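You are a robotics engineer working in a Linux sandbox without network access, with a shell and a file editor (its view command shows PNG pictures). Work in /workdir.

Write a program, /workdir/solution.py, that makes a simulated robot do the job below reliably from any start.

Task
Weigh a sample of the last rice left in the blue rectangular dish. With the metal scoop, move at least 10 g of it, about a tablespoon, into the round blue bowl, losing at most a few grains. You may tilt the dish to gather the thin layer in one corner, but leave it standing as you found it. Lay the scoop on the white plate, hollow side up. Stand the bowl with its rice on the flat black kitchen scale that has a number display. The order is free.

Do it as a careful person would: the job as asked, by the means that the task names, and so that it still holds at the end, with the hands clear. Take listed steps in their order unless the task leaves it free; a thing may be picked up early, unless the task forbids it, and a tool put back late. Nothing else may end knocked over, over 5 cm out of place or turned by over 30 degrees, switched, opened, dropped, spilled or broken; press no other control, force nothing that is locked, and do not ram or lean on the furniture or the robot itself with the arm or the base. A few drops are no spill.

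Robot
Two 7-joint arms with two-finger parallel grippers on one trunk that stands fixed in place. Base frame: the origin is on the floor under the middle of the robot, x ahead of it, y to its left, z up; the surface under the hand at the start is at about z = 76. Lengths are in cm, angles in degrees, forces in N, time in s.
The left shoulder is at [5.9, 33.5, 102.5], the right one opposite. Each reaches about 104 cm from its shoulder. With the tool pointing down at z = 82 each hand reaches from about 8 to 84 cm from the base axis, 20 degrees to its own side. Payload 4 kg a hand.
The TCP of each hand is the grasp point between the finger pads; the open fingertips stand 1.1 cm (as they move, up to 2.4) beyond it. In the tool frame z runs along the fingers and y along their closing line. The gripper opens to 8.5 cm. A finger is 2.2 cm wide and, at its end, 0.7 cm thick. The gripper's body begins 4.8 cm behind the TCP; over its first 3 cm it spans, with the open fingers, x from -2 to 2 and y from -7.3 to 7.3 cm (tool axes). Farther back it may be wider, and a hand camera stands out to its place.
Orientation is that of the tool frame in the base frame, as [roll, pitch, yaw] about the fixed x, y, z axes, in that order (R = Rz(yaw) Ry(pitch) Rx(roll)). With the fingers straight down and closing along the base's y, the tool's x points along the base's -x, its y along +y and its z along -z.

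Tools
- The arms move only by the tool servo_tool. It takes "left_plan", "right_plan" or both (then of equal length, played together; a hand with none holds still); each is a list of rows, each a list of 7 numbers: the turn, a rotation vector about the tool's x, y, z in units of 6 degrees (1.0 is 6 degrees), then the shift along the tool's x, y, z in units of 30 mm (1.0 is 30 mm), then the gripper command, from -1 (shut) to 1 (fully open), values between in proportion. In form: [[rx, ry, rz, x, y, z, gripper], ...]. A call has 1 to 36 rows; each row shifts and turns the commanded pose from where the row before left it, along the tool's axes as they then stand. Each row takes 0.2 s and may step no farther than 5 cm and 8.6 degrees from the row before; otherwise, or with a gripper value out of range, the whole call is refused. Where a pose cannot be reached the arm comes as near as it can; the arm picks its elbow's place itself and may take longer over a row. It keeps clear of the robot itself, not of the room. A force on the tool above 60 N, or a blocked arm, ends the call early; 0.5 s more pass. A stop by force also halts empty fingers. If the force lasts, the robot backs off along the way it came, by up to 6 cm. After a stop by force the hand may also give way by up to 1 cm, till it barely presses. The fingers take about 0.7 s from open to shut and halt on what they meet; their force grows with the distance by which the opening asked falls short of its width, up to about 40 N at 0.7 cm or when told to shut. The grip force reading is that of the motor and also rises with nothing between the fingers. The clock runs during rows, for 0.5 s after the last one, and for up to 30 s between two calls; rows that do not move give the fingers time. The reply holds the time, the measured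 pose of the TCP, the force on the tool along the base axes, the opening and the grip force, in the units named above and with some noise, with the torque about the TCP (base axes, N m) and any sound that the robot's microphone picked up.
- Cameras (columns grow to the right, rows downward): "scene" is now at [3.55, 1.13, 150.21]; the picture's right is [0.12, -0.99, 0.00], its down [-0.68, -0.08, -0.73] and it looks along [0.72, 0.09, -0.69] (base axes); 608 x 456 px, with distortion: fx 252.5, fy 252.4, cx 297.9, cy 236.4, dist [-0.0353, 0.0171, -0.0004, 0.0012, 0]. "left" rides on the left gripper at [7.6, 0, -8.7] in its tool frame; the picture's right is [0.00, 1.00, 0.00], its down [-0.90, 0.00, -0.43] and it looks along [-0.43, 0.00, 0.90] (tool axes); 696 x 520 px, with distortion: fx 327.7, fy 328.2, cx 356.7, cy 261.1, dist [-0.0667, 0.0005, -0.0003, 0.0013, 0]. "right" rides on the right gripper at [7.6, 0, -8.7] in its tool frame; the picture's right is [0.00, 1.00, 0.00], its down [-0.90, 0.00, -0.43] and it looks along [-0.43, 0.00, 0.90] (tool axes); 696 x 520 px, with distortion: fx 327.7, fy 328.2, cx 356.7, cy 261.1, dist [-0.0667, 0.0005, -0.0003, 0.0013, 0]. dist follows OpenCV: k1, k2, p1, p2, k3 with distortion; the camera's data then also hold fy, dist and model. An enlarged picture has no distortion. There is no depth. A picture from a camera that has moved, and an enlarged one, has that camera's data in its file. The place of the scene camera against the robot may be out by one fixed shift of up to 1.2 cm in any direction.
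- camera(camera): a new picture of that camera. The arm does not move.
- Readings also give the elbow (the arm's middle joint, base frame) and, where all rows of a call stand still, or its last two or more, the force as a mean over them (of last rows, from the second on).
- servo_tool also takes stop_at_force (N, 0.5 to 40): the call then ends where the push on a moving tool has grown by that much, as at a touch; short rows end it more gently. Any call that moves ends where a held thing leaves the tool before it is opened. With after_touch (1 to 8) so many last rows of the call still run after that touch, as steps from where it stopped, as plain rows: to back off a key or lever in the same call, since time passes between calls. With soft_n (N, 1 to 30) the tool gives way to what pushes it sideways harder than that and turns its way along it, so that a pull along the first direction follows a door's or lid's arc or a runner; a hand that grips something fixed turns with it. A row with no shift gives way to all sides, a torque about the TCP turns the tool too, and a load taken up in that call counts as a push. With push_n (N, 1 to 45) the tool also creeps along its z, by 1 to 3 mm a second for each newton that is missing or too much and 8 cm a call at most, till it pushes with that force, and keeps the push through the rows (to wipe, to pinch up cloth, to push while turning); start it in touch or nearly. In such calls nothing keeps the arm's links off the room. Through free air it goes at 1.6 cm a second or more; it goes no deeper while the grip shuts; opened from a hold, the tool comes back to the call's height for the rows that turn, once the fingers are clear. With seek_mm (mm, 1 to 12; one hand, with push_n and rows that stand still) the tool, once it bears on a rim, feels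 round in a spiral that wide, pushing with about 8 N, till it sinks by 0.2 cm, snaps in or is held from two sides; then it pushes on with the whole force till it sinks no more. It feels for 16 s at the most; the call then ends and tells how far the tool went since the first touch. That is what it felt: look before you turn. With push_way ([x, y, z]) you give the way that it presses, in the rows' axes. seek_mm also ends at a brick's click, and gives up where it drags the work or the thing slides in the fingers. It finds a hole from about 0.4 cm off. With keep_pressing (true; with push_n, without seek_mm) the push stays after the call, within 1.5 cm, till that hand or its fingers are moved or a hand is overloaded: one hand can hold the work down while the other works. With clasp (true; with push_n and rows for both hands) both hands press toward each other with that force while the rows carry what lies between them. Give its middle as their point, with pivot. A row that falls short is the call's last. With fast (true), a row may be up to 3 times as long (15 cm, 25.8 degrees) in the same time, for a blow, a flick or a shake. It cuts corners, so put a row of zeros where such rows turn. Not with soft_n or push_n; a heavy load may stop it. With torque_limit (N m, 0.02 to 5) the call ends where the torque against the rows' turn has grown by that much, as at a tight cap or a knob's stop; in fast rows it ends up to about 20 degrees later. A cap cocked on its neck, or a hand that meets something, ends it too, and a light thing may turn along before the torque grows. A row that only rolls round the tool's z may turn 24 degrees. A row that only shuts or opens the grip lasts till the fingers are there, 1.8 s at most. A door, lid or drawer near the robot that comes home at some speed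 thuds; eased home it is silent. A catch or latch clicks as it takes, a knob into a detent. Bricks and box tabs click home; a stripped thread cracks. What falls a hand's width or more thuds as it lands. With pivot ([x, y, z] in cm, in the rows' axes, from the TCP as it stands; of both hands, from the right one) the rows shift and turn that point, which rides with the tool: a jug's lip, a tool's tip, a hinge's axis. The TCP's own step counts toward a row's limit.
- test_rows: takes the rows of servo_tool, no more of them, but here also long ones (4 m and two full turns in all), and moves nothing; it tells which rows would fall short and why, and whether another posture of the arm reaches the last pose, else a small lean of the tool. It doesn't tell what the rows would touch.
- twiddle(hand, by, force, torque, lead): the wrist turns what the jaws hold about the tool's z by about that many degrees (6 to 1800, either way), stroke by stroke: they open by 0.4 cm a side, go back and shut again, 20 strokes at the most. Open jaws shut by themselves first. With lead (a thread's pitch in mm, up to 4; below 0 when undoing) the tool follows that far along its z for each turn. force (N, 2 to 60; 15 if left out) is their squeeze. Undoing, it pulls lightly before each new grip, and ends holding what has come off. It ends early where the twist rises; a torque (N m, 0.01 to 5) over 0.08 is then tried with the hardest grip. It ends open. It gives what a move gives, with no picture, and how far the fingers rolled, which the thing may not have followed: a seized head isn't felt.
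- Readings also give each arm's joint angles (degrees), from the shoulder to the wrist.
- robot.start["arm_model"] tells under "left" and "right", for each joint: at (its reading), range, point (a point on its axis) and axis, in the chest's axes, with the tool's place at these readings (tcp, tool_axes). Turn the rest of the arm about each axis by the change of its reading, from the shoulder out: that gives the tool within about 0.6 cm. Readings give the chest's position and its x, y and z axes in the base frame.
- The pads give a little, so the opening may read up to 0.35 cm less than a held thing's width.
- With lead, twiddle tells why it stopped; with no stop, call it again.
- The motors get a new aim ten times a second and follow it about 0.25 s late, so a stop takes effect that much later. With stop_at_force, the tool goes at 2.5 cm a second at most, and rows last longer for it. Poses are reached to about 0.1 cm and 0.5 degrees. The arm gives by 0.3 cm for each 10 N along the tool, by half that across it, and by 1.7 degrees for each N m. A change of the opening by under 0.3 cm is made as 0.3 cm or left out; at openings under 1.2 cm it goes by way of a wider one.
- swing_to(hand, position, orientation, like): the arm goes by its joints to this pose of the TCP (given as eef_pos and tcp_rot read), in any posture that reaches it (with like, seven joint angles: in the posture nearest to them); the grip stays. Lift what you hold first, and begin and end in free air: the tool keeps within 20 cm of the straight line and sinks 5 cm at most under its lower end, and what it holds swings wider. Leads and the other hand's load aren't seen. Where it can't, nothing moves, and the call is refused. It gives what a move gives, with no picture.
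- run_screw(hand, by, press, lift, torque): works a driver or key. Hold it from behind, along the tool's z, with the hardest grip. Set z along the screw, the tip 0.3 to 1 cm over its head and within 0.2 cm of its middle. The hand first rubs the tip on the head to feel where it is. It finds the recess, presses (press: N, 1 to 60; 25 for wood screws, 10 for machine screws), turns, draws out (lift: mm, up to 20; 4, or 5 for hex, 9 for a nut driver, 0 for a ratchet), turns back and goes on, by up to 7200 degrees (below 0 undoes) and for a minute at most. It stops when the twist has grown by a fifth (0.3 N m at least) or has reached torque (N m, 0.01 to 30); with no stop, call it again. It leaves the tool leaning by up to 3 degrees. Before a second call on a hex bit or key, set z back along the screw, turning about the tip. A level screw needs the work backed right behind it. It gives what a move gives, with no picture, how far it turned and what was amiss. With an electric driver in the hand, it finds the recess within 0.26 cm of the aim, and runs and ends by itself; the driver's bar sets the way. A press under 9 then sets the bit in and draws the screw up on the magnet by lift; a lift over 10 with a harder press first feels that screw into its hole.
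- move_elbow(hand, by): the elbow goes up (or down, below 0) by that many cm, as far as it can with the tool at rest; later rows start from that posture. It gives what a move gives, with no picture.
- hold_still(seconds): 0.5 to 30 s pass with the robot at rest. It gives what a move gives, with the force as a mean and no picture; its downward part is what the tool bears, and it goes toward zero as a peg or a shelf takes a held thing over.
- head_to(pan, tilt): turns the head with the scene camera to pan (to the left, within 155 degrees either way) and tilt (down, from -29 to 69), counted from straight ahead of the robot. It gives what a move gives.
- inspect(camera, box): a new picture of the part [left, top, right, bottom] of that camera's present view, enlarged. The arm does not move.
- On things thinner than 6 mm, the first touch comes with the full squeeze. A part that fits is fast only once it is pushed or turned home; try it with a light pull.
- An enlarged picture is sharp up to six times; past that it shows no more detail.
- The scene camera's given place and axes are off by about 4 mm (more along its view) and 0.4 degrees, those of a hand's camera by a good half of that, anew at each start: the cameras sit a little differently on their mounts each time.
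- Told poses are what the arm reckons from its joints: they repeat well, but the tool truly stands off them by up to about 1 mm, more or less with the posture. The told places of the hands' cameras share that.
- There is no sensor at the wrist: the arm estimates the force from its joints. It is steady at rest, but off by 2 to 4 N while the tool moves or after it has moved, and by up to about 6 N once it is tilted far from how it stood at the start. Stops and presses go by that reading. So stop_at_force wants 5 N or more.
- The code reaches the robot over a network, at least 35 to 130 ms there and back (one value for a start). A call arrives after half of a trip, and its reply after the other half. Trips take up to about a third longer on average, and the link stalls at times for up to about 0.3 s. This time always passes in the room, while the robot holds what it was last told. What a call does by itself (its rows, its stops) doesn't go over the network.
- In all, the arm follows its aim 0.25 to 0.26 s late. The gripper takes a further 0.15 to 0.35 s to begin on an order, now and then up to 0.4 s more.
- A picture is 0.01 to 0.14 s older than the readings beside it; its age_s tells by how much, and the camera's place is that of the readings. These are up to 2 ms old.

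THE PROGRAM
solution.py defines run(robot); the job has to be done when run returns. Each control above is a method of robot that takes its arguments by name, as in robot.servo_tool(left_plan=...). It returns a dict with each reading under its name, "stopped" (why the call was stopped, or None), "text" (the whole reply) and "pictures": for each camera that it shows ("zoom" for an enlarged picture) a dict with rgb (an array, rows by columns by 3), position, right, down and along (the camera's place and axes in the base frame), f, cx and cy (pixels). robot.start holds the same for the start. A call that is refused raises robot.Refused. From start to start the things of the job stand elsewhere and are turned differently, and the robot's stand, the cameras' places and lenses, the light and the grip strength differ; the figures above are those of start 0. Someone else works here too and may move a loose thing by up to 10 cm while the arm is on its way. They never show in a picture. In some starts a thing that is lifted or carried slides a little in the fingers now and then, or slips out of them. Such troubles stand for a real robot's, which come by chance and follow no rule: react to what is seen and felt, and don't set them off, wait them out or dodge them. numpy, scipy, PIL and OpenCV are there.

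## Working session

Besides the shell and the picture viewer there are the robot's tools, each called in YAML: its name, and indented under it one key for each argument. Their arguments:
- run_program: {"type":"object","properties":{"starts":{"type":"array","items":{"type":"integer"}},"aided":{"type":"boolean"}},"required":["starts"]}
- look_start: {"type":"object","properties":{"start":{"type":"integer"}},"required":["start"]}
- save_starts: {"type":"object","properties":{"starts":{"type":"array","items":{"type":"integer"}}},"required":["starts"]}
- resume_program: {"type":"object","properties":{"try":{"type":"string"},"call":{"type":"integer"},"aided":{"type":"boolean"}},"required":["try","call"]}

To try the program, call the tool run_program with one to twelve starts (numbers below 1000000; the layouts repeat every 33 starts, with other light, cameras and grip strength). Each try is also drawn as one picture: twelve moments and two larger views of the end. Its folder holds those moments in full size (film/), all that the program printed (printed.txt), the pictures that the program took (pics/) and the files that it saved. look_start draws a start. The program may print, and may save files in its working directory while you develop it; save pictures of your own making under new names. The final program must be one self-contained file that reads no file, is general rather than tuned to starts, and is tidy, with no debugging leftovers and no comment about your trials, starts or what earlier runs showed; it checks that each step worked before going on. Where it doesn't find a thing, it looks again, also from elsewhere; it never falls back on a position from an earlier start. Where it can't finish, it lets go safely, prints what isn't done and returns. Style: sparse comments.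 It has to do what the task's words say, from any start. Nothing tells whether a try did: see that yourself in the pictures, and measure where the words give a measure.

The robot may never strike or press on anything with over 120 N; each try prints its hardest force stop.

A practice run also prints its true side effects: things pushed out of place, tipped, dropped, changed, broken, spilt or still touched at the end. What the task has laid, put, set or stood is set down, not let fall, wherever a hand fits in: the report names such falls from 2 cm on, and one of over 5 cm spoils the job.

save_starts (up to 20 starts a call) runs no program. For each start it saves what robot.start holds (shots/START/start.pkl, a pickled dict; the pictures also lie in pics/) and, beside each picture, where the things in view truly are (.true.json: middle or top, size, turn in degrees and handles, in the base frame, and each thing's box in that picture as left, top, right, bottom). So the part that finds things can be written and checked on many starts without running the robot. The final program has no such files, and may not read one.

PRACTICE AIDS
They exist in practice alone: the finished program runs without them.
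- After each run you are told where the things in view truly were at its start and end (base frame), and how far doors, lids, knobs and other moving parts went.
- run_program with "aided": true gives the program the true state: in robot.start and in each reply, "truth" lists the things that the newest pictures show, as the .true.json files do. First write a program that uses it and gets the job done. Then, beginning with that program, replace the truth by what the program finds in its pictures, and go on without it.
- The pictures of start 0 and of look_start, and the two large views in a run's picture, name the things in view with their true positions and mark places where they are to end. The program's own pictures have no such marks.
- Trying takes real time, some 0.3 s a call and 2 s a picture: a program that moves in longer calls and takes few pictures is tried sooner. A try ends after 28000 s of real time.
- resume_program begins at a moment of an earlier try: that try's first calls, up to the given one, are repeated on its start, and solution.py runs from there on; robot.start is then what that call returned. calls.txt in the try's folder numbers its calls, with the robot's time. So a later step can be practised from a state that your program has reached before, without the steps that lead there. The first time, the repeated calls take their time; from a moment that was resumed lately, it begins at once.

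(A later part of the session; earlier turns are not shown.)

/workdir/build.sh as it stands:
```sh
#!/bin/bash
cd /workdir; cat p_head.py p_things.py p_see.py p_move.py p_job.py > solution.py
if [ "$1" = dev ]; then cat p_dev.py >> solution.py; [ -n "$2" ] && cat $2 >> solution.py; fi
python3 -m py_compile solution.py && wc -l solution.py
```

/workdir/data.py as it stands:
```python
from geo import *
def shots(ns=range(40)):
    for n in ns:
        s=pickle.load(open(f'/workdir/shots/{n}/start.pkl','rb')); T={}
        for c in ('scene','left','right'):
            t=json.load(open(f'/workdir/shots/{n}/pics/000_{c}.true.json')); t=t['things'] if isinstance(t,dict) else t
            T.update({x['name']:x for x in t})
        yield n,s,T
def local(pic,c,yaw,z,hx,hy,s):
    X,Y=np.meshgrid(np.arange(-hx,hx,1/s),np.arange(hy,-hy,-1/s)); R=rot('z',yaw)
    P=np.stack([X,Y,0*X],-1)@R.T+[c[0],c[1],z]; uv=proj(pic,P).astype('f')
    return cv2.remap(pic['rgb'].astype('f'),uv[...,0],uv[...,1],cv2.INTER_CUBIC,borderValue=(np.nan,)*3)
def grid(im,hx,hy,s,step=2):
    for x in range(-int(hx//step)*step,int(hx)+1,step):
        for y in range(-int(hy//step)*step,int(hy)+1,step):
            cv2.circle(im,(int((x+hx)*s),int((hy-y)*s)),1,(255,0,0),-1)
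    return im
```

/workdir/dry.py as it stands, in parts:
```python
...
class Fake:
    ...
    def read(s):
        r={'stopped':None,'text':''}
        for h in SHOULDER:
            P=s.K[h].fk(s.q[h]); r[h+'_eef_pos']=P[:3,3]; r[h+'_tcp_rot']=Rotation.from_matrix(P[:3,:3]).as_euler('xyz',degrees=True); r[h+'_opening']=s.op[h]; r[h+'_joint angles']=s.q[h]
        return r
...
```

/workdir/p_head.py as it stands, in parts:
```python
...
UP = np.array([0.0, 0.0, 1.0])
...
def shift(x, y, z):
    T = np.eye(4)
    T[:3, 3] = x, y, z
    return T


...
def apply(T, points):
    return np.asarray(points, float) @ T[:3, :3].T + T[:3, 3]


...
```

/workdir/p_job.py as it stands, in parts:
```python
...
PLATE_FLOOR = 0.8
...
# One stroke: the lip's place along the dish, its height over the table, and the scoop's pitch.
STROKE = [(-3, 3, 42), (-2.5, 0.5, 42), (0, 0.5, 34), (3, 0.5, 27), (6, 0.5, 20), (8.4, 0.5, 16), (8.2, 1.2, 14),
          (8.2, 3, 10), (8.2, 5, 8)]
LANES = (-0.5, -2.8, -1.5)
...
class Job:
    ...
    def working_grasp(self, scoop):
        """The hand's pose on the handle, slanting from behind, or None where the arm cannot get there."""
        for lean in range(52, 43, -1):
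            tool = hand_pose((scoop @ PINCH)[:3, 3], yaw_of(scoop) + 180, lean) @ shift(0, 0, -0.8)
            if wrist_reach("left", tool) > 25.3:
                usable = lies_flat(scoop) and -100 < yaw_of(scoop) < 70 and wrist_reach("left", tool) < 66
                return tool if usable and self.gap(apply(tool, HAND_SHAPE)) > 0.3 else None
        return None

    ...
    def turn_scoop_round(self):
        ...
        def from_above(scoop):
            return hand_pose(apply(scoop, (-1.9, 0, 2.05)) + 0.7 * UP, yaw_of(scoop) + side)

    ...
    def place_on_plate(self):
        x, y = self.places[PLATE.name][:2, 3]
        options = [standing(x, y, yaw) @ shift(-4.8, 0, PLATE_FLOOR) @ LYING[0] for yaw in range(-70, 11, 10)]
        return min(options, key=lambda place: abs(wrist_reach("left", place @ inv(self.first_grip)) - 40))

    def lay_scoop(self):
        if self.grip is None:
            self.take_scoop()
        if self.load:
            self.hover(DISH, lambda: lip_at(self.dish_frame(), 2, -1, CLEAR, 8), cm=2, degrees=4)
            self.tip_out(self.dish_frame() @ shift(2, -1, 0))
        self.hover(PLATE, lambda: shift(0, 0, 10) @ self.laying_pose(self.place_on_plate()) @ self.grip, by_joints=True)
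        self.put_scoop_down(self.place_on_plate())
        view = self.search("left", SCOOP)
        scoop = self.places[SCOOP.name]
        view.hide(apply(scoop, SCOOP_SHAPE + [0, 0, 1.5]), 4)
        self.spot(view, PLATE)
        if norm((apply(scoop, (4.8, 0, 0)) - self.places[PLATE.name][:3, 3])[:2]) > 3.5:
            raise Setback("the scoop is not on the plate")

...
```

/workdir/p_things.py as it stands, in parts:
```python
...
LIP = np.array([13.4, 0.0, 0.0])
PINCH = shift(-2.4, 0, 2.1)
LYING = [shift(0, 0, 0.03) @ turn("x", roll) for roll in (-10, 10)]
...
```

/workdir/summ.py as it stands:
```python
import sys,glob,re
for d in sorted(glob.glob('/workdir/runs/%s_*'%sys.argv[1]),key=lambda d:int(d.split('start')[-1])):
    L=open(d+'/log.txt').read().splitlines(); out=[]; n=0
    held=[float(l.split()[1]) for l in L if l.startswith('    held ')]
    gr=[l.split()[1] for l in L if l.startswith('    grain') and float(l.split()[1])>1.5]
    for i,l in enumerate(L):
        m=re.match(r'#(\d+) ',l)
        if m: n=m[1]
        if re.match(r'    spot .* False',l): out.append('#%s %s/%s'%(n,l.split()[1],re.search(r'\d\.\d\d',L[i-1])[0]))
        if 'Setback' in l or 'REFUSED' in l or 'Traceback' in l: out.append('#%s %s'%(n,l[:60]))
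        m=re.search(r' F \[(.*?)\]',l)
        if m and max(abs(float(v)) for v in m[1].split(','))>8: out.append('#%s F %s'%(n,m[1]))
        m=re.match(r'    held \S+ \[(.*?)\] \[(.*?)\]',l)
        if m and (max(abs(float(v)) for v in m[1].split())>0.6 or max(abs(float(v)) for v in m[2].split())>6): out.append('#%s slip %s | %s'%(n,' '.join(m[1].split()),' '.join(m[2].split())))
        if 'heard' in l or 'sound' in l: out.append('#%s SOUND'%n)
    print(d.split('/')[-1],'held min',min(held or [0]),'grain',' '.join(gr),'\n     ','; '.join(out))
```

```bash
cd /workdir && mkdir -p bak020 && cp p_*.py bak020/ && python3 - <<'EOF'
import re
def sub(f,a,b):
    s=open(f).read(); assert s.count(a)==1,(f,a,s.count(a)); open(f,'w').write(s.replace(a,b))
sub('p_things.py','PINCH = shift(-2.4, 0, 2.1)','PINCH = shift(-6.2, 0, 2.44)')
sub('p_job.py','lean) @ shift(0, 0, -0.8)','lean) @ shift(0, 0, -0.25)')
sub('p_job.py','apply(scoop, (-1.9, 0, 2.05)) + 0.7 * UP','(scoop @ PINCH)[:3, 3] + 0.3 * UP')
sub('p_job.py','shift(-4.8, 0, PLATE_FLOOR)','shift(-5.9, 0, PLATE_FLOOR)')
sub('p_job.py','apply(scoop, (4.8, 0, 0))','apply(scoop, (5.9, 0, 0))')
EOF
./build.sh && cat dryall.sh && sed -n 1,200p dry.py && timeout 560 bash dryall.sh 2>&1 | tail -40
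```

```text
1176 solution.py
cd /workdir; (python3 dry.py "range(0,17)" > d1.txt 2>&1 & python3 dry.py "range(17,33)" > d2.txt 2>&1; wait); cat d1.txt d2.txt | grep -v "no truth" | uniq | sed 's/move_rice\///g' | cut -c1-${1:-330}
import sys,pickle,numpy as np
import solution as S
from solution import *
from data import shots
from kin import Kin
np.set_printoptions(precision=1,suppress=True,linewidth=200)
def tp(th,T):
    k={'dish':'oven dish','bowl':'cereal bowl','plate':'side plate','scale':'kitchen scale','scoop':'flour scoop','sandwich press handle':'sandwich press plate'}[th.name]
    if k not in T:
        d=np.array(T['oven dish']['centre']); print('   (no truth for',k,')')
        return standing(*(d[:2]+{'scale':(6,-48),'plate':(2,47),'sandwich press handle':(7,-14)}[th.name]))
    t=T[k]; c=t['centre']
    if th is BAR: return standing(*t['handles'][0][:2])
    if th is SCOOP: return standing(c[0],c[1],t['yaw']+180)@shift(-2.25,-0.45,0)@LYING[0]
    return standing(c[0],c[1],0 if th in (BOWL,PLATE) else t['yaw']+(90 if th is SCALE else 0))
HAND=np.vstack([HAND_SHAPE,box_corners((6,9.5),(-2.5,2.5),(-8,-11)),box_corners((-4.5,4.5),(-4.5,4.5),(-22,-31,-35))])
class Fake:
    class Refused(Exception): pass
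    def __init__(s,st,T):
        s.start=st; s.T=T; s.K={h:Kin(st,h) for h in SHOULDER}; s.q={h:np.array(st[h+'_joint angles'],float) for h in SHOULDER}
        s.cmd={h:s.K[h].fk(s.q[h]) for h in SHOULDER}; s.op={h:8.5 for h in SHOULDER}; s.t=0; s.notes={}; s.pl={th.name:tp(th,T) for th in (DISH,BOWL,PLATE,SCALE,SCOOP,BAR)}
        s.start=dict(st,**s.read()); s.held={}
    def read(s):
        r={'stopped':None,'text':''}
        for h in SHOULDER:
            P=s.K[h].fk(s.q[h]); r[h+'_eef_pos']=P[:3,3]; r[h+'_tcp_rot']=Rotation.from_matrix(P[:3,:3]).as_euler('xyz',degrees=True); r[h+'_opening']=s.op[h]; r[h+'_joint angles']=s.q[h]
        return r
    def who(s):
        f=sys._getframe(2); n=[]
        while f: 
            if isinstance(f.f_locals.get('self'),Job) and f.f_code.co_name not in('carry','attempt','carry_bowl','<genexpr>'): n.append(f.f_code.co_name)
            f=f.f_back
        return '/'.join(n[:2][::-1])
    def note(s,k,v,lo):
        if v<lo: k=(s.who(),k); s.notes[k]=min(s.notes.get(k,99),round(v,1))
    def check(s,h,P):
        sets={'hand':apply(P,HAND)}
        o='left' if h=='right' else 'right'; s.note('hands',norm(sets['hand'][:,None]-apply(s.K[o].fk(s.q[o]),HAND)[None],axis=2).min(),14)
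        if h in s.held and h=='left': sets['scoop']=apply(P@s.held[h],np.vstack([SCOOP_RIM,box_corners(np.linspace(0,13,8),[0],[0])]))
        for nm,p in sets.items():
            def box(c,half,top): return max(0,0) + np.min(np.maximum(np.max(np.abs(p[:,:2]-c[:2])-half,1),p[:,2]-top))
            s.note(nm+'-table',p[:,2].min()-76,-0.3 )
            if 'slow cooker' in s.T: s.note(nm+'-cooker',box(np.array(s.T['slow cooker']['centre']),(14,17),99),1.5)
            b=s.pl[BAR.name][:3,3]; s.note(nm+'-bar',box(b+[2,0,0],(3.4,11.5),85.9),1.2); s.note(nm+'-press',box(b+[18,0,0],(14,15),88),1.2)
            if nm=='hand':
                e=apply(s.pl['dish'],np.vstack([c for c,_ in DISH_CURVES])); d=p[:,None]-e[None]; d[...,2]=np.maximum(d[...,2],0); s.note('hand-dish',norm(d,axis=2).min(),0.6)
                if h=='left': s.note(nm+'-bowl',np.min(np.maximum(norm(p[:,:2]-s.pl['bowl'][:2,3],axis=1)-7.5,p[:,2]-82.8)),1)
    def go(s,h,plan,real):
        q=s.q[h]; P=s.K[h].fk(q); worst=0
        for r in plan:
            if real: assert norm(r[:3])*6<8.6 and norm(r[3:6])*3<=5
            P0=P; P=P@motion([*np.array(r[3:6])*3,*np.array(r[:3])*6]); n=2 if real else 10
            for k in range(1,n+1):
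                q,e=s.K[h].ln(P0@motion(np.array([*np.array(r[3:6])*3,*np.array(r[:3])*6])*k/n),q,8); worst=max(worst,e)
            if real:
                s.check(h,P); s.note('bend',abs(q[5]) if abs(q[4])>50 else 99,15); s.note('j5 left',175-abs(q[4]),75); s.note('j4 left',145-q[3],1); s.note('j7 left',175-abs(q[6]),3)
        return q,worst
    def test_rows(s,**k):
        (n,p),=k.items(); assert len(p)<=36
        return {'text':'every row is in reach' if s.go(n[:-5],p,False)[1]<0.5 else 'no'}
    def swing_to(s,hand,position,orientation,like):
        s.q[hand]=np.array(like); s.t+=3
        return s.read()
    def servo_tool(s,**k):
        for h in SHOULDER:
            p=k.get(h+'_plan')
            if p:
                assert len(p)<=36
                s.q[h],e=s.go(h,p,True); s.note('reach',-e,-0.4); g=p[-1][6]; nm={'left':'scoop','right':'bowl'}[h]; P=s.K[h].fk(s.q[h])
                if g==-1 and h not in s.held: s.held[h]=inv(P)@s.pl[nm]
                if h in s.held: s.pl[nm]=P@s.held[h]
                if g!=-1: s.held.pop(h,None)
                s.op[h]=(2.05 if h=='left' else 1.15) if g==-1 else 4.25*(g+1)
                if V: print(s.who(),h,len(p),P[:3,3],s.q[h].round(),round(e,1))
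        s.t+=0.2*max(len(p) for n,p in k.items() if n.endswith('plan'))+0.6
        return s.read()
class DV:
    def hide(s,*a): pass
def look(self,h):
    v=DV(); v.tool=self.pose(h); return v
def spot(self,view,th,anywhere=False):
    self.places[th.name]=self.robot.pl[th.name]; return True
Arms.look=look; Arms.enlarge=lambda *a:DV(); Job.spot=spot
S.fit_held_scoop=S.fit_held_bowl=lambda v,e,*a:Fit(e,0.9,1)
def ga(v,f,hx,*a): return 45 if hx==7 else 9 if f[2,2]>0 else 0
S.grain_area=ga
V=len(sys.argv)>2
for n,st,T in shots(eval(sys.argv[1])):
    f=Fake(st,T)
    if MOVE:=__import__('os').environ.get('MOVE'):
        nm,dx,dy=MOVE.split(','); f.pl[nm]=shift(float(dx),float(dy),0)@f.pl[nm]
    print('==',n,'scoop',f.pl['scoop'][:2,3],round(yaw_of(f.pl['scoop'])),'dish',f.pl['dish'][:2,3],'bowl',f.pl['bowl'][:2,3],'plate',f.pl['plate'][:2,3],'bar',f.pl[BAR.name][:2,3],flush=True)
    run(f); print('   t=%.0f'%f.t,'; '.join('%s %s %s'%(*k,v) for k,v in f.notes.items()),flush=True)
== 13 scoop [57.8 26.6] 0 dish [59.  7.] bowl [ 58.6 -19.6] plate [60.4 55.6] bar [66.1 -7. ]
   t=110 take_scoop/close_on_scoop j7 left 1.2; dig hand-dish 0.1
== 14 scoop [57.8 26.6] 0 dish [59.  7.] bowl [ 57.9 -21.9] plate [57.2 52.7] bar [66.1 -7. ]
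   t=110 take_scoop/close_on_scoop j7 left 0.0; take_scoop/close_on_scoop j5 left 73.6; dig hand-dish 0.1
== 15 scoop [62.  41.6] 5 dish [59. 12.] bowl [ 60.5 -15.3] plate [59.5 66.4] bar [66.1 -2. ]
   t=103 dig hand-dish 0.1; lay_scoop/hover j5 left 16.8; lay_scoop/hover j4 left 0.0; lay_scoop/hover bend 2.2; lay_scoop/put_scoop_down bend 0.0; lay_scoop/put_scoop_down j5 left 12.1; search/view_from_above bend 1.9; search/view_from_above j5 left 20.4
== 16 scoop [57.8 21.6] 0 dish [59.  2.] bowl [ 58. -24.] plate [58. 41.] bar [ 66.1 -12. ]
   t=96 take_scoop/close_on_scoop j4 left 1.0; dig hand-dish 0.1
== 17 scoop [64.2 23.9] -5 dish [61.  -1.2] bowl [ 65.5 -26.5] plate [66.2 45.2] bar [ 68.  -15.2]
   t=95 dig hand-dish 0.1; pour/tip_out scoop-bar 1.0
== 18 scoop [64.3 33.4] 167 dish [59. 12.] bowl [ 55.7 -14.2] plate [58.1 54.9] bar [66.1 -2. ]
   t=122 turn_scoop_round/close_on_scoop hand-cooker 0.2; take_scoop/turn_scoop_round hand-cooker 0.3; take_scoop/close_on_scoop j5 left 46.9; take_scoop/close_on_scoop j7 left 0.3; take_scoop j5 left 49.7; dig hand-dish 0.1
== 19 scoop [57.8 26.6] 0 dish [59.  7.] bowl [ 56.3 -20.6] plate [61.7 46.5] bar [66.1 -7. ]
   t=111 take_scoop/close_on_scoop j7 left 0.3; take_scoop/close_on_scoop j5 left 72.6; dig hand-dish 0.1; pour/tip_out j5 left 74.7
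== 20 scoop [59.1 28.4] 4 dish [59.  7.] bowl [ 57.7 -22.4] plate [63.  45.6] bar [66.1 -7. ]
   t=95 dig hand-dish 0.2
== 21 scoop [57.8 26.6] 0 dish [59.  7.] bowl [ 54.3 -20.6] plate [57.7 57.9] bar [66.1 -7. ]
   t=110 dig hand-dish 0.1
== 22 scoop [57.8 31.6] 0 dish [59. 12.] bowl [ 60.7 -12.9] plate [63.8 57.9] bar [66.1 -2. ]
   t=111 dig hand-dish 0.1; lay_scoop/put_scoop_down j5 left 68.4
== 23 scoop [57.8 21.6] 0 dish [59.  2.] bowl [ 53.9 -23.3] plate [65.1 53.3] bar [ 66.1 -12. ]
   t=96 take_scoop/close_on_scoop j4 left 0.9; dig hand-dish 0.1
== 24 scoop [58.7 39.6] -159 dish [59. 12.] bowl [ 56.2 -12.9] plate [57.3 61.8] bar [66.1 -2. ]
   t=110 dig hand-dish 0.1
== 25 scoop [57.8 31.6] 0 dish [59. 12.] bowl [ 58.  -17.4] plate [58.5 51.8] bar [66.1 -2. ]
   t=111 take_scoop/close_on_scoop j5 left 44.2; take_scoop/close_on_scoop j7 left 0.4; take_scoop j5 left 47.0; dig hand-dish 0.1
== 26 scoop [57.8 31.6] 0 dish [59. 12.] bowl [ 58. -14.] plate [62.9 52.4] bar [66.1 -2. ]
   t=110 dig hand-dish 0.1
== 27 scoop [62.8 21.6] 0 dish [64.  2.] bowl [ 65.1 -27.4] plate [65.8 44.8] bar [ 71. -12.]
   t=96 dig hand-dish 0.1; pour/tip_out j5 left 59.6
== 28 scoop [57.8 21.6] 0 dish [59.  2.] bowl [ 53.6 -21.9] plate [61.1 51.3] bar [ 66.1 -12. ]
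   t=96 take_scoop/close_on_scoop j4 left 0.9; dig hand-dish 0.1
== 29 scoop [57.8 26.6] 0 dish [59.  7.] bowl [ 57.8 -22.9] plate [59.3 57.2] bar [66.1 -7. ]
   t=110 dig hand-dish 0.1
== 30 scoop [63.5 26.3] -8 dish [64.  2.] bowl [ 62.9 -22.9] plate [70.3 46.1] bar [ 71.1 -12. ]
   t=95 dig hand-dish 0.1
== 31 scoop [62.2 38.2] -124 dish [59.  7.] bowl [ 53.6 -16.3] plate [57.8 59.8] bar [66. -7.]
   t=108 dig hand-dish 0.1
== 32 scoop [61.2 23. ] -169 dish [59.  2.] bowl [ 62.  -19.7] plate [59.1 52.7] bar [ 66.1 -12. ]
   t=112 take_scoop/close_on_scoop j5 left 69.2; take_scoop/close_on_scoop j7 left 0.9; take_scoop j5 left 72.1; dig hand-dish 0.1
```

```bash
cd /workdir && python3 - <<'EOF'
def sub(f,a,b):
    s=open(f).read(); assert s.count(a)==1,(f,a,s.count(a)); open(f,'w').write(s.replace(a,b))
sub('p_job.py','(6, 0.5, 20), (8.4, 0.5, 16), (8.2, 1.2, 14),\n          (8.2, 3, 10)','(6, 0.5, 21), (8.4, 0.5, 18.5), (8.2, 1.2, 16.5),\n          (8.2, 3, 11.5)')
EOF
./build.sh && python3 dry.py "[12,23,8,22,31,27]" | cut -c1-300; ./build.sh dev
```

```text
1176 solution.py
== 12 scoop [57.8 31.6] 0 dish [59. 12.] bowl [ 54.7 -14.5] plate [57.1 51.8] bar [66.1 -2. ]
   t=110 take_scoop/close_on_scoop j4 left 0.7; move_rice/take_scoop j4 left 0.9; move_rice/dig hand-dish 0.5
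== 23 scoop [57.8 21.6] 0 dish [59.  2.] bowl [ 53.9 -23.3] plate [65.1 53.3] bar [ 66.1 -12. ]
   t=96 take_scoop/close_on_scoop j4 left 0.9; move_rice/dig hand-dish 0.4
== 8 scoop [57.8 31.6] 0 dish [59. 12.] bowl [ 54.5 -13.9] plate [58.4 57. ] bar [66.1 -2. ]
   t=110 take_scoop/close_on_scoop j5 left 49.4; take_scoop/close_on_scoop j7 left 0.1; move_rice/take_scoop j5 left 52.2; move_rice/dig hand-dish 0.6
== 22 scoop [57.8 31.6] 0 dish [59. 12.] bowl [ 60.7 -12.9] plate [63.8 57.9] bar [66.1 -2. ]
   t=111 move_rice/dig hand-dish 0.6; lay_scoop/put_scoop_down j5 left 68.4
   (no truth for kitchen scale )
   (no truth for sandwich press plate )
== 31 scoop [62.2 38.2] -124 dish [59.  7.] bowl [ 53.6 -16.3] plate [57.8 59.8] bar [66. -7.]
   t=108 move_rice/dig hand-dish 0.6
   (no truth for sandwich press plate )
== 27 scoop [62.8 21.6] 0 dish [64.  2.] bowl [ 65.1 -27.4] plate [65.8 44.8] bar [ 71. -12.]
   t=96 move_rice/dig hand-dish 0.5; pour/tip_out j5 left 59.5
1244 solution.py
```

run_program:
  starts: [111,122,107,88,130,93]
  aided: true

```text
start 111: the program ran to its end; ended at 174 s after 101 calls; force stops 0; side effects: none; picture: runs/021_start111/film.png
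truly, at the start (base frame, cm): flour scoop middle [60.0, 32.0, 78.1], turned -180.0 degrees; oven dish middle [59.0, 12.0, 79.0], turned 90.0 degrees; cereal bowl middle [54.7, -14.5, 79.4], turned -139.0 degrees; side plate middle [57.1, 51.8, 77.0], turned 97.0 degrees; kitchen scale pan top [66.6, -36.0, 77.8], turned -90.0 degrees; sandwich press switch middle [70.7, -13.0, 78.8], turned to -7.0 degrees (shut -7.0, open 7.0); kitchen scale middle [64.8, -36.0, 76.9], turned -90.0 degrees; kitchen scale tare button middle [56.2, -41.5, 77.9], slid to -0.0 (shut 0.0, open 0.2); sandwich press plate middle [82.1, -2.0, 85.3], turned to -0.0 degrees (shut 0.0, open 100.0); slow cooker heat dial middle [76.1, 46.0, 81.2], turned to 210.0 degrees (shut 210.0, open 0.0); sandwich press middle [84.4, -2.0, 79.4], turned -90.0 degrees; slow cooker lid middle [89.1, 46.0, 96.5], turned -90.0 degrees; rice tub middle [84.8, -36.0, 82.0], turned -90.0 degrees
truly, at the end (base frame, cm): flour scoop middle [53.2, 56.4, 79.2], turned 148.0 degrees; oven dish middle [59.0, 12.0, 79.0], turned 90.0 degrees; cereal bowl middle [66.6, -36.0, 81.2], turned -140.0 degrees; side plate middle [57.1, 51.8, 77.0], turned 97.0 degrees; kitchen scale pan top [66.6, -36.0, 77.8], turned -90.0 degrees; kitchen scale tare button middle [56.2, -41.5, 77.9], slid to -0.0 (shut 0.0, open 0.2); kitchen scale middle [64.8, -36.0, 76.9], turned -90.0 degrees; rice tub middle [84.8, -36.0, 82.0], turned -90.0 degrees; slow cooker heat dial middle [76.1, 46.0, 81.2], turned to 210.0 degrees (shut 210.0, open 0.0); induction plate heat dial middle [66.6, 86.1, 79.7], turned to 210.0 degrees (shut 210.0, open 0.0); sandwich press switch middle [70.7, -13.0, 78.8], turned to -7.0 degrees (shut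 -7.0, open 7.0)
truly, parts that move: sandwich press switch turns from -7 (shut) to 7 (open) degrees: -7 at the start, -7 to -7 on the way, -7 at the end; kitchen scale tare button slides from 0 (shut) to 2 (open) mm: -0 at the start, -0 to -0 on the way, -0 at the end; sandwich press plate turns from 0 (shut) to 100 (open) degrees: -0 at the start, -0 to -0 on the way, -0 at the end; slow cooker heat dial turns from 210 (shut) to 0 (open) degrees: 210 at the start, 210 to 210 on the way, 210 at the end; induction plate heat dial turns from 210 (shut) to 0 (open) degrees: 210 at the start, 210 to 210 on the way, 210 at the end
Setback: a pose was out of reach.
Setback: a pose was out of reach.
Setback: a pose was out of reach.
Setback: a pose was out of reach.
Setback: a pose was out of reach.
Not done: moving 10 g of rice into the bowl.
Setback: the scoop is not seen in the fingers.

start 122: the program ran to its end; ended at 144 s after 72 calls; force stops 0; side effects: none; picture: runs/021_start122/film.png
truly, at the start (base frame, cm): flour scoop middle [60.0, 22.0, 78.1], turned -180.0 degrees; oven dish middle [59.0, 2.0, 79.0], turned 90.0 degrees; cereal bowl middle [53.9, -23.3, 79.4], turned 1.0 degrees; side plate middle [65.1, 53.3, 77.0], turned -1.0 degrees; kitchen scale pan top [66.6, -46.0, 77.8], turned -90.0 degrees; slow cooker heat dial middle [76.1, 36.0, 81.2], turned to 210.0 degrees (shut 210.0, open 0.0); sandwich press switch middle [70.7, -23.0, 78.8], turned to -7.0 degrees (shut -7.0, open 7.0); kitchen scale tare button middle [56.2, -51.5, 77.9], slid to -0.0 (shut 0.0, open 0.2); kitchen scale middle [64.8, -46.0, 76.9], turned -90.0 degrees; slow cooker lid middle [89.1, 36.0, 96.5], turned -90.0 degrees; sandwich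 press plate middle [82.1, -12.0, 85.3], turned to -0.0 degrees (shut 0.0, open 100.0); slow cooker middle [89.1, 36.0, 85.0], turned -90.0 degrees
truly, at the end (base frame, cm): flour scoop middle [61.2, 52.6, 78.8], turned 177.0 degrees; oven dish middle [59.0, 2.0, 79.0], turned 90.0 degrees; cereal bowl middle [67.0, -46.0, 81.2], turned 5.0 degrees; side plate middle [65.1, 53.3, 77.0], turned -1.0 degrees; kitchen scale pan top [66.6, -46.0, 77.8], turned -90.0 degrees; kitchen scale tare button middle [56.2, -51.5, 77.9], slid to -0.0 (shut 0.0, open 0.2); kitchen scale middle [64.8, -46.0, 76.9], turned -90.0 degrees; induction plate heat dial middle [66.6, 76.1, 79.7], turned to 210.0 degrees (shut 210.0, open 0.0); rice tub middle [84.8, -46.0, 82.0], turned -90.0 degrees; slow cooker heat dial middle [76.1, 36.0, 81.2], turned to 210.0 degrees (shut 210.0, open 0.0); sandwich press switch middle [70.7, -23.0, 78.8], turned to -7.0 degrees (shut -7.0, open 7.0)
truly, parts that move: slow cooker heat dial turns from 210 (shut) to 0 (open) degrees: 210 at the start, 210 to 210 on the way, 210 at the end; sandwich press switch turns from -7 (shut) to 7 (open) degrees: -7 at the start, -7 to -7 on the way, -7 at the end; kitchen scale tare button slides from 0 (shut) to 2 (open) mm: -0 at the start, -0 to -0 on the way, -0 at the end; sandwich press plate turns from 0 (shut) to 100 (open) degrees: -0 at the start, -0 to -0 on the way, -0 at the end; induction plate heat dial turns from 210 (shut) to 0 (open) degrees: 210 at the start, 210 to 210 on the way, 210 at the end
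Setback: a move was stopped (stopped in row 5 (left hand): the held thing left the tool; the commanded pose is now the measured one).

start 107: the program ran to its end; ended at 219 s after 114 calls; force stops 0; side effects: none; picture: runs/021_start107/film.png
truly, at the start (base frame, cm): flour scoop middle [60.0, 32.0, 78.1], turned -180.0 degrees; oven dish middle [59.0, 12.0, 79.0], turned 90.0 degrees; cereal bowl middle [54.5, -13.9, 79.4], turned -18.0 degrees; side plate middle [58.4, 57.0, 77.0], turned 57.0 degrees; kitchen scale pan top [66.6, -36.0, 77.8], turned -90.0 degrees; sandwich press switch middle [70.7, -13.0, 78.8], turned to -7.0 degrees (shut -7.0, open 7.0); sandwich press plate middle [82.1, -2.0, 85.3], turned to -0.0 degrees (shut 0.0, open 100.0); kitchen scale middle [64.8, -36.0, 76.9], turned -90.0 degrees; kitchen scale tare button middle [56.2, -41.5, 77.9], slid to -0.0 (shut 0.0, open 0.2); sandwich press middle [84.4, -2.0, 79.4], turned -90.0 degrees; slow cooker heat dial middle [76.1, 46.0, 81.2], turned to 210.0 degrees (shut 210.0, open 0.0); rice tub middle [84.8, -36.0, 82.0], turned -90.0 degrees
truly, at the end (base frame, cm): flour scoop middle [54.9, 59.3, 78.7], turned 160.0 degrees; oven dish middle [59.0, 12.0, 79.0], turned 90.0 degrees; cereal bowl middle [66.9, -36.0, 81.2], turned -11.0 degrees; side plate middle [58.4, 57.0, 77.0], turned 57.0 degrees; kitchen scale pan top [66.6, -36.0, 77.8], turned -90.0 degrees; kitchen scale tare button middle [56.2, -41.5, 77.9], slid to -0.0 (shut 0.0, open 0.2); kitchen scale middle [64.8, -36.0, 76.9], turned -90.0 degrees; rice tub middle [84.8, -36.0, 82.0], turned -90.0 degrees; induction plate heat dial middle [66.6, 86.1, 79.7], turned to 210.0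 degrees (shut 210.0, open 0.0); slow cooker heat dial middle [76.1, 46.0, 81.2], turned to 210.0 degrees (shut 210.0, open 0.0); sandwich press switch middle [70.7, -13.0, 78.8], turned to -7.0 degrees (shut -7.0, open 7.0)
truly, parts that move: sandwich press switch turns from -7 (shut) to 7 (open) degrees: -7 at the start, -7 to -7 on the way, -7 at the end; sandwich press plate turns from 0 (shut) to 100 (open) degrees: -0 at the start, -0 to -0 on the way, -0 at the end; kitchen scale tare button slides from 0 (shut) to 2 (open) mm: -0 at the start, -0 to -0 on the way, -0 at the end; slow cooker heat dial turns from 210 (shut) to 0 (open) degrees: 210 at the start, 210 to 210 on the way, 210 at the end; induction plate heat dial turns from 210 (shut) to 0 (open) degrees: 210 at the start, 210 to 210 on the way, 210 at the end
Setback: a move was stopped (stopped in row 4 (left hand): the held thing left the tool; the commanded pose is now the measured one).

start 88: the program ran to its end; ended at 134 s after 91 calls; force stops 1, the hardest at 60 N; side effects: none; picture: runs/021_start88/film.png
truly, at the start (base frame, cm): flour scoop middle [60.0, 32.0, 78.1], turned -180.0 degrees; oven dish middle [59.0, 12.0, 79.0], turned 90.0 degrees; cereal bowl middle [60.7, -12.9, 79.4], turned 14.0 degrees; side plate middle [63.8, 57.9, 77.0], turned 167.0 degrees; kitchen scale pan top [66.6, -36.0, 77.8], turned -90.0 degrees; kitchen scale middle [64.8, -36.0, 76.9], turned -90.0 degrees; kitchen scale tare button middle [56.2, -41.5, 77.9], slid to -0.0 (shut 0.0, open 0.2); sandwich press plate middle [82.1, -2.0, 85.3], turned to -0.0 degrees (shut 0.0, open 100.0); sandwich press middle [84.4, -2.0, 79.4], turned -90.0 degrees; slow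 cooker heat dial middle [76.1, 46.0, 81.2], turned to 210.0 degrees (shut 210.0, open 0.0); rice tub middle [84.8, -36.0, 82.0], turned -90.0 degrees
truly, at the end (base frame, cm): flour scoop middle [63.3, 27.1, 78.1], turned 180.0 degrees; oven dish middle [59.0, 11.8, 79.0], turned 90.0 degrees; cereal bowl middle [66.6, -36.1, 81.2], turned 13.0 degrees; side plate middle [63.8, 57.9, 77.0], turned 167.0 degrees; kitchen scale pan top [66.6, -36.0, 77.8], turned -90.0 degrees; kitchen scale tare button middle [56.2, -41.5, 77.9], slid to -0.0 (shut 0.0, open 0.2); slow cooker heat dial middle [76.1, 46.0, 81.2], turned to 210.0 degrees (shut 210.0, open 0.0); kitchen scale middle [64.8, -36.0, 76.9], turned -90.0 degrees; slow cooker lid middle [89.1, 46.0, 96.5], turned -90.0 degrees; rice tub middle [84.8, -36.0, 82.0], turned -90.0 degrees; sandwich press plate middle [82.1, -2.0, 85.3], turned to -0.0 degrees (shut 0.0, open 100.0); slow cooker middle [89.1, 46.0, 85.0], turned -90.0 degrees; sandwich press switch middle [70.7, -13.0, 78.8], turned to -7.0 degrees (shut -7.0, open 7.0)
truly, parts that move: kitchen scale tare button slides from 0 (shut) to 2 (open) mm: -0 at the start, -0 to -0 on the way, -0 at the end; sandwich press plate turns from 0 (shut) to 100 (open) degrees: -0 at the start, -0 to -0 on the way, -0 at the end; slow cooker heat dial turns from 210 (shut) to 0 (open) degrees: 210 at the start, 210 to 210 on the way, 210 at the end; sandwich press switch turns from -7 (shut) to 7 (open) degrees: -7 at the start, -7 to -7 on the way, -7 at the end
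Setback: the fingers missed the scoop's handle.
Setback: the fingers missed the scoop's handle.
Setback: the fingers missed the scoop's handle.
Setback: the fingers missed the scoop's handle.
Setback: the fingers missed the scoop's handle.
Not done: moving 10 g of rice into the bowl.
Setback: the fingers missed the scoop's handle.
Setback: a move was stopped (stopped in row 4 (left hand): the force on the tool passed its limit at 60 N (the readings are from after the stop); the commanded pose is now the measured one).
Setback: the fingers missed the scoop's handle.
Setback: the fingers missed the scoop's handle.
Not done: laying the scoop on the plate.

start 130: the program ran to its end; ended at 78 s after 43 calls; force stops 0; side effects: none; picture: runs/021_start130/film.png
truly, at the start (base frame, cm): flour scoop middle [61.3, 36.1, 78.1], turned 57.0 degrees; oven dish middle [59.0, 7.0, 79.0], turned 90.0 degrees; cereal bowl middle [53.6, -16.3, 79.4], turned -168.0 degrees; side plate middle [57.8, 59.8, 77.0], turned -1.0 degrees; kitchen scale pan top [66.6, -41.0, 77.8], turned -90.0 degrees; sandwich press switch middle [70.7, -18.0, 78.8], turned to -7.0 degrees (shut -7.0, open 7.0); kitchen scale middle [64.8, -41.0, 76.9], turned -90.0 degrees; sandwich press plate middle [82.1, -7.0, 85.3], turned to -0.0 degrees (shut 0.0, open 100.0); kitchen scale tare button middle [56.2, -46.5, 77.9], slid to -0.0 (shut 0.0, open 0.2); slow cooker heat dial middle [76.1, 41.0, 81.2], turned to 210.0 degrees (shut 210.0, open 0.0); sandwich press middle [84.4, -7.0, 79.4], turned -90.0 degrees; slow cooker lid middle [89.1, 41.0, 96.5], turned -90.0 degrees; rice tub middle [84.8, -41.0, 82.0], turned -90.0 degrees
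truly, at the end (base frame, cm): flour scoop middle [67.5, 28.6, 78.1], turned 22.0 degrees; oven dish middle [59.0, 7.0, 79.0], turned 90.0 degrees; cereal bowl middle [67.2, -41.2, 81.2], turned -170.0 degrees; side plate middle [57.8, 59.8, 77.0], turned -1.0 degrees; kitchen scale pan top [66.6, -41.0, 77.8], turned -90.0 degrees; slow cooker heat dial middle [76.1, 41.0, 81.2], turned to 210.0 degrees (shut 210.0, open 0.0); slow cooker lid middle [89.5, 41.2, 96.5], turned -89.0 degrees; slow cooker middle [89.1, 41.0, 85.0], turned -90.0 degrees; slow cooker cord middle [102.7, 27.5, 81.3]; kitchen scale tare button middle [56.2, -46.5, 77.9], slid to -0.0 (shut 0.0, open 0.2); slow cooker plug middle [107.9, 19.0, 93.0], turned 0.0 degrees; kitchen scale middle [64.8, -41.0, 76.9], turned -90.0 degrees; sandwich press plug middle [107.9, 15.1, 93.0], turned 0.0 degrees; sandwich press cord middle [101.5, 6.6, 81.3]; sandwich press plate middle [82.1, -7.0, 85.3], turned to -0.0 degrees (shut 0.0, open 100.0); rice tub middle [84.8, -41.0, 82.0], turned -90.0 degrees
truly, parts that move: sandwich press switch turns from -7 (shut) to 7 (open) degrees: -7 at the start, -7 to -7 on the way, -7 at the end; sandwich press plate turns from 0 (shut) to 100 (open) degrees: -0 at the start, -0 to -0 on the way, -0 at the end; kitchen scale tare button slides from 0 (shut) to 2 (open) mm: -0 at the start, -0 to -0 on the way, -0 at the end; slow cooker heat dial turns from 210 (shut) to 0 (open) degrees: 210 at the start, 210 to 210 on the way, 210 at the end; induction plate heat dial turns from 210 (shut) to 0 (open) degrees: 210 at the start, 210 to 210 on the way, 210 at the end
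Setback: a pose was out of reach.
Setback: a pose was out of reach.
Setback: a pose was out of reach.
Setback: a pose was out of reach.
Setback: a pose was out of reach.
Setback: a pose was out of reach.
Setback: a pose was out of reach.
Setback: a pose was out of reach.
Setback: a pose was out of reach.
Setback: a pose was out of reach.
Not done: moving 10 g of rice into the bowl.
Setback: a pose was out of reach.
Setback: a pose was out of reach.
Setback: a pose was out of reach.
Setback: a pose was out of reach.
Setback: a pose was out of reach.
Setback: a pose was out of reach.
Setback: a pose was out of reach.
Setback: a pose was out of reach.
Not done: laying the scoop on the plate.

start 93: the program ran to its end; ended at 117 s after 62 calls; force stops 0; side effects: none; picture: runs/021_start93/film.png
truly, at the start (base frame, cm): flour scoop middle [65.0, 22.0, 78.1], turned -180.0 degrees; oven dish middle [64.0, 2.0, 79.0], turned 90.0 degrees; cereal bowl middle [65.1, -27.4, 79.4], turned -91.0 degrees; side plate middle [65.8, 44.8, 77.0], turned 128.0 degrees; kitchen scale pan top [71.6, -46.0, 77.8], turned -90.0 degrees; kitchen scale tare button middle [61.2, -51.5, 77.9], slid to -0.0 (shut 0.0, open 0.2); kitchen scale middle [69.8, -46.0, 76.9], turned -90.0 degrees; sandwich press switch middle [75.7, -23.0, 78.8], turned to -7.0 degrees (shut -7.0, open 7.0); slow cooker heat dial middle [81.1, 36.0, 81.2], turned to 210.0 degrees (shut 210.0, open 0.0); sandwich press plate middle [87.1, -12.0, 85.3], turned to -0.0 degrees (shut 0.0, open 100.0); rice tub middle [89.8, -46.0, 82.0], turned -90.0 degrees
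truly, at the end (base frame, cm): flour scoop middle [62.7, 47.2, 78.7], turned 149.0 degrees; oven dish middle [64.0, 2.0, 79.0], turned 90.0 degrees; cereal bowl middle [71.9, -46.0, 81.2], turned -90.0 degrees; side plate middle [65.8, 44.8, 77.0], turned 128.0 degrees; kitchen scale pan top [71.6, -46.0, 77.8], turned -90.0 degrees; kitchen scale tare button middle [61.2, -51.5, 77.9], slid to -0.0 (shut 0.0, open 0.2); kitchen scale middle [69.8, -46.0, 76.9], turned -90.0 degrees; induction plate heat dial middle [71.6, 76.1, 79.7], turned to 210.0 degrees (shut 210.0, open 0.0); slow cooker heat dial middle [81.1, 36.0, 81.2], turned to 210.0 degrees (shut 210.0, open 0.0); rice tub middle [89.8, -46.0, 82.0], turned -90.0 degrees
truly, parts that move: kitchen scale tare button slides from 0 (shut) to 2 (open) mm: -0 at the start, -0 to -0 on the way, -0 at the end; sandwich press switch turns from -7 (shut) to 7 (open) degrees: -7 at the start, -7 to -7 on the way, -7 at the end; slow cooker heat dial turns from 210 (shut) to 0 (open) degrees: 210 at the start, 210 to 210 on the way, 210 at the end; sandwich press plate turns from 0 (shut) to 100 (open) degrees: -0 at the start, -0 to -0 on the way, -0 at the end; induction plate heat dial turns from 210 (shut) to 0 (open) degrees: 210 at the start, 210 to 210 on the way, 210 at the end
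```

```bash
cd /workdir; python3 slips.py 021; python3 summ.py 021 | cut -c1-900
```

```text
021_start88
021_start93
   s008 t=18 h [ 1.31 -0.03  1.83] ang 35 op 2.19 26.3 z 79
   s011 t=24 h [ 1.32 -0.04  1.88] ang 32 op 2.16 25.3 z 99
   s014 t=30 h [ 1.21 -0.03  1.97] ang 29 op 2.16 26.2 z 87
   s017 t=36 h [ 1.02 -0.03  2.03] ang 24 op 2.16 26.2 z 94
   s021 t=44 h [ 1.05 -0.04  1.9 ] ang 27 op 2.12 26.1 z 98
   s024 t=52 h [0.93 0.03 1.83] ang 23 op 2.12 26.1 z 99
   s034 t=73 h [ 0.78 -0.03  1.78] ang 23 op 2.12 26.2 z 97
   s037 t=82 h [ 0.88 -0.01  1.45] ang 25 op 2.12 25.5 z 98
021_start107
   s008 t=19 h [1.95 0.07 0.23] ang 86 op 2.16 21.2 z 79
   s011 t=23 h [ 2.   -0.    0.34] ang 85 op 2.16 20.5 z 88
   s019 t=37 h [1.04 0.   1.61] ang 35 op 2.19 20.6 z 79
   s029 t=59 h [ 1.21 -0.05  1.7 ] ang 35 op 2.19 20.2 z 79
   s035 t=70 h [ 0.89 -0.    1.77] ang 26 op 2.16 21.2 z 86
   s036 t=72 h [ 0.91 -0.09  1.84] ang 26 op 2.13 21.4 z 94
   s041 t=82 h [0.68 0.06 1.79] ang 25 op 2.13 20.9 z 99
   s045 t=92 h [ 0.77 -0.03  1.82] ang 20 op 2.13 20.8 z 99
   s048 t=100 h [ 0.02 -0.02  1.  ] ang 19 op 2.13 20.7 z 86
   s054 t=111 h [-0.35 -0.03  1.  ] ang 14 op 2.13 21.2 z 98
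   s058 t=122 h [-0.61 -0.03  0.68] ang 17 op 2.13 21.0 z 99
   s060 t=124 h [-0.67 -0.    0.68] ang 15 op 2.13 20.6 z 110
   s062 t=127 h [-0.71 -0.04  0.69] ang 15 op 2.08 20.7 z 99
   s065 t=132 h [-0.74  0.02  0.75] ang 12 op 2.08 20.5 z 89
   s066 t=133 h [-0.58  0.01  0.72] ang 19 op 2.08 20.8 z 82
   s067 t=135 h [-0.45 -0.04  0.66] ang 25 op 2.08 21.0 z 80
   s073 t=147 h [1.1  0.02 1.63] ang 34 op 2.19 21.1 z 79
   s076 t=151 h [ 1.02 -0.12  1.67] ang 31 op 2.19 20.6 z 99
   s079 t=159 h [ 0.83 -0.1   1.74] ang 26 op 2.16 20.9 z 87
   s085 t=169 h [ 0.63 -0.    1.76] ang 25 op 2.13 20.9 z 99
   s089 t=179 h [ 0.7  -0.08  1.82] ang 20 op 2.13 21.3 z 98
   s091 t=182 h [ 0.4  -0.06  1.84] ang 9 op 2.13 21.5 z 90
   s093 t=185 h [ 0.58 -0.05  1.78] ang 17 op 2.13 20.7 z 82
   s094 t=186 h [ 0.78 -0.08  1.7 ] ang 24 op 2.13 21.2 z 80
021_start111
   s008 t=18 h [1.87 0.09 0.27] ang 86 op 2.23 20.6 z 79
   s009 t=19 h [1.86 0.02 0.37] ang 85 op 2.23 21.1 z 88
   s012 t=23 h [1.77 0.04 0.54] ang 81 op 2.16 21.0 z 81
   s013 t=24 h [1.84 0.04 0.33] ang 86 op 2.16 20.8 z 79
   s019 t=36 h [1.24 0.04 1.8 ] ang 34 op 2.2 20.8 z 79
   s022 t=41 h [-0.49  0.02  2.  ] ang -19 op 2.16 20.7 z 99
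   s024 t=46 h [-0.82  0.02  1.91] ang -32 op 2.12 21.4 z 99
   s031 t=62 h [-0.34 -0.03  2.04] ang -14 op 2.12 20.8 z 92
   s038 t=74 h [-0.44  0.01  2.04] ang -17 op 2.12 21.5 z 110
   s045 t=86 h [-0.55 -0.02  2.02] ang -21 op 2.12 20.3 z 97
   s050 t=96 h [-0.29  0.01  1.91] ang -16 op 2.12 20.7 z 110
   s065 t=121 h [-0.14 -0.01  1.99] ang -11 op 2.16 21.1 z 93
   s080 t=143 h [0.63 0.04 1.83] ang 17 op 2.12 21.5 z 82
   s081 t=145 h [0.78 0.04 1.85] ang 24 op 2.12 21.1 z 80
021_start122
   s008 t=21 h [ 1.28 -0.05  1.52] ang 40 op 2.18 22.7 z 79
   s018 t=42 h [ 1.15 -0.09  1.49] ang 41 op 2.18 23.0 z 79
   c022 t=48 h [ 1.08 -0.04  1.51] ang 39 op 2.18 22.8 z 99
   s027 t=60 h [ 0.95 -0.01  1.6 ] ang 30 op 2.15 22.9 z 94
   s034 t=77 h [0.73 0.05 1.7 ] ang 26 op 2.11 23.0 z 99
   s037 t=84 h [0.72 0.04 1.7 ] ang 23 op 2.11 22.5 z 87
   s040 t=89 h [ 0.59 -0.01  1.69] ang 18 op 2.11 22.6 z 94
   s043 t=95 h [0.79 0.01 1.59] ang 21 op 2.11 22.7 z 99
   s044 t=97 h [ 0.93 -0.03  1.46] ang 26 op 2.11 22.6 z 98
   s047 t=105 h [0.63 0.05 1.4 ] ang 21 op 2.11 22.9 z 98
   s049 t=109 h [ 0.55 -0.01  1.41] ang 17 op 2.11 22.2 z 90
   s051 t=111 h [ 0.64 -0.01  1.36] ang 23 op 2.11 23.0 z 82
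   s052 t=112 h [ 0.84 -0.02  1.29] ang 30 op 2.11 22.5 z 80
021_start130
021_start88 held min 0 grain  
      #8 F -0.9, -0.1, 9.0; #9 scoop/0.66; #13 F 0.0, 1.2, 8.4; #14 scoop/0.66; #22 Setback: the fingers missed the scoop's handle.; #25 F -0.5, 1.0, 8.7; #29 Setback: the fingers missed the scoop's handle.; #32 F 0.3, 0.1, 8.5; #36 Setback: the fingers missed the scoop's handle.; #43 Setback: the fingers missed the scoop's handle.; #46 F -1.5, 0.6, 9.2; #50 Setback: the fingers missed the scoop's handle.; #53 F -0.2, 1.0, 8.7; #57 Setback: the fingers missed the scoop's handle.; #60 Setback: a move was stopped (stopped in row 4 (left hand): t; #62 F 0.9, 0.1, 8.7; #66 Setback: the fingers missed the scoop's handle.; #73 Setback: the fingers missed the scoop's handle.
021_start93 held min 0.79 grain 7.1 7.1 7.2 7.1 51.2 
      #16 slip -0.04 -0.02 -0.03 | 7.2 4.3 0.4
021_start107 held min 0.8 grain 4.5 6.0 5.3 4.7 2.5 4.3 5.1 4.4 4.8 58.7 
      #21 Setback: a move was stopped (stopped in row 4 (left hand): t; #37 slip -0.13 -0.14 0.1 | 8.5 9.9 0.9; #50 slip -1.04 -0.26 -0.34 | 0.6 0.8 1.2; #59 slip -0.96 -0.28 -0.65 | 7.4 -10.5 5.; #59 dish/0.53; #61 slip 0.62 0.07 -0.21 | -2.5 6.6 -4.6; #81 slip -0.04 -0.16 0.16 | 8. 8.8 2.2; #92 slip 0.04 -0.01 -0.14 | 1.3 15.4 0.1
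021_start111 held min 0.6 grain 2.3 1.6 
      #23 slip 1.89 0.35 -0.85 | 5.9 57.3 -0.3; #25 slip -0.21 0.41 0.45 | -25.5 -16.3 -0.1; #25 dish/0.48; #27 slip 2.24 0.06 0. | 4.5 13.7 -0.2; #29 slip -1.1 -0.05 0.54 | -7. -19.9 -3.8; #31 Setback: a pose was out of reach.; #35 slip 1.05 -0. 0.07 | 7. 29.3 -0.6; #37 slip 2.16 -0.13 0.03 | 4.6 -10.8 2.1; #37 dish/0.53; #39 slip 0.57 0.09 -1.11 | -13.2 -0.2 3.5; #41 slip 0.99 -0.14 -0.19 | 49.1 3.7 3.9; #43 slip 1.33 -0.14 0.16 | -16.3 6.7 0.8; #45 Setback: a pose was out of reach.; #49 dish/0.37; #51 slip 1.3 0.12 -0.82 | -8.1 -2.7 1.; #53 slip -2.73 -0.1 -0.67 | -2.5 -12.6 -2.1; #53 dish/0.46; #55 Setback: a pose was out of reach.; #59 slip -2.66 -0.28 -0.35 | 14.6 -17.6 1.7; #59 dish/0.44; #61 slip -1.35 -0.01 1.68 | -0.3 21.5 0.3; #63 slip -0.1 -0.27 0.45 | 12.4 7. 1.1; #65 Setback: a pose was out of reach.; #71 Setback: a pose was out of reach.; #75 slip 1.89 -0.17 -0.31 | -20.5 
021_start122 held min 0.85 grain 2.3 9.1 6.9 12.9 5.7 52.3 
      #10 Setback: a move was stopped (stopped in row 5 (left hand): t; #28 slip -0.04 0.02 -0.03 | -7.2 9. -1.3; #41 slip -0.08 -0.01 0.47 | -1.1 9.3 0.3; #45 slip -0.18 -0.05 0.06 | 0.9 -7.3 0.4; #50 slip -0.16 0.03 -0.18 | -1.6 7.5 -0.1
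021_start130 held min 0 grain  
      #6 scoop/0.58; #10 F -3.2, 2.3, 24.8; #10 Setback: a pose was out of reach.; #11 Setback: a pose was out of reach.; #12 F -0.6, 1.2, 24.1; #12 Setback: a pose was out of reach.; #13 Setback: a pose was out of reach.; #14 F -1.6, 2.6, 24.5; #14 Setback: a pose was out of reach.; #15 Setback: a pose was out of reach.; #16 F -1.4, 3.2, 24.3; #16 Setback: a pose was out of reach.; #17 Setback: a pose was out of reach.; #18 F -0.6, 1.0, 23.8; #18 Setback: a pose was out of reach.; #19 Setback: a pose was out of reach.; #20 F -2.6, 1.6, 22.9; #20 Setback: a pose was out of reach.; #21 Setback: a pose was out of reach.; #22 F -1.3, 1.7, 22.9; #22 Setback: a pose was out of reach.; #23 Setback: a pose was out of reach.; #24 F -1.7, 1.5, 22.7; #24 Setback: a pose was out of reach.; #25 Setback: a pose was out of reach.; #26 F -3.6, 2.7, 22.9; #26 Setback: a pose was out of reach.; #27 Setba
```

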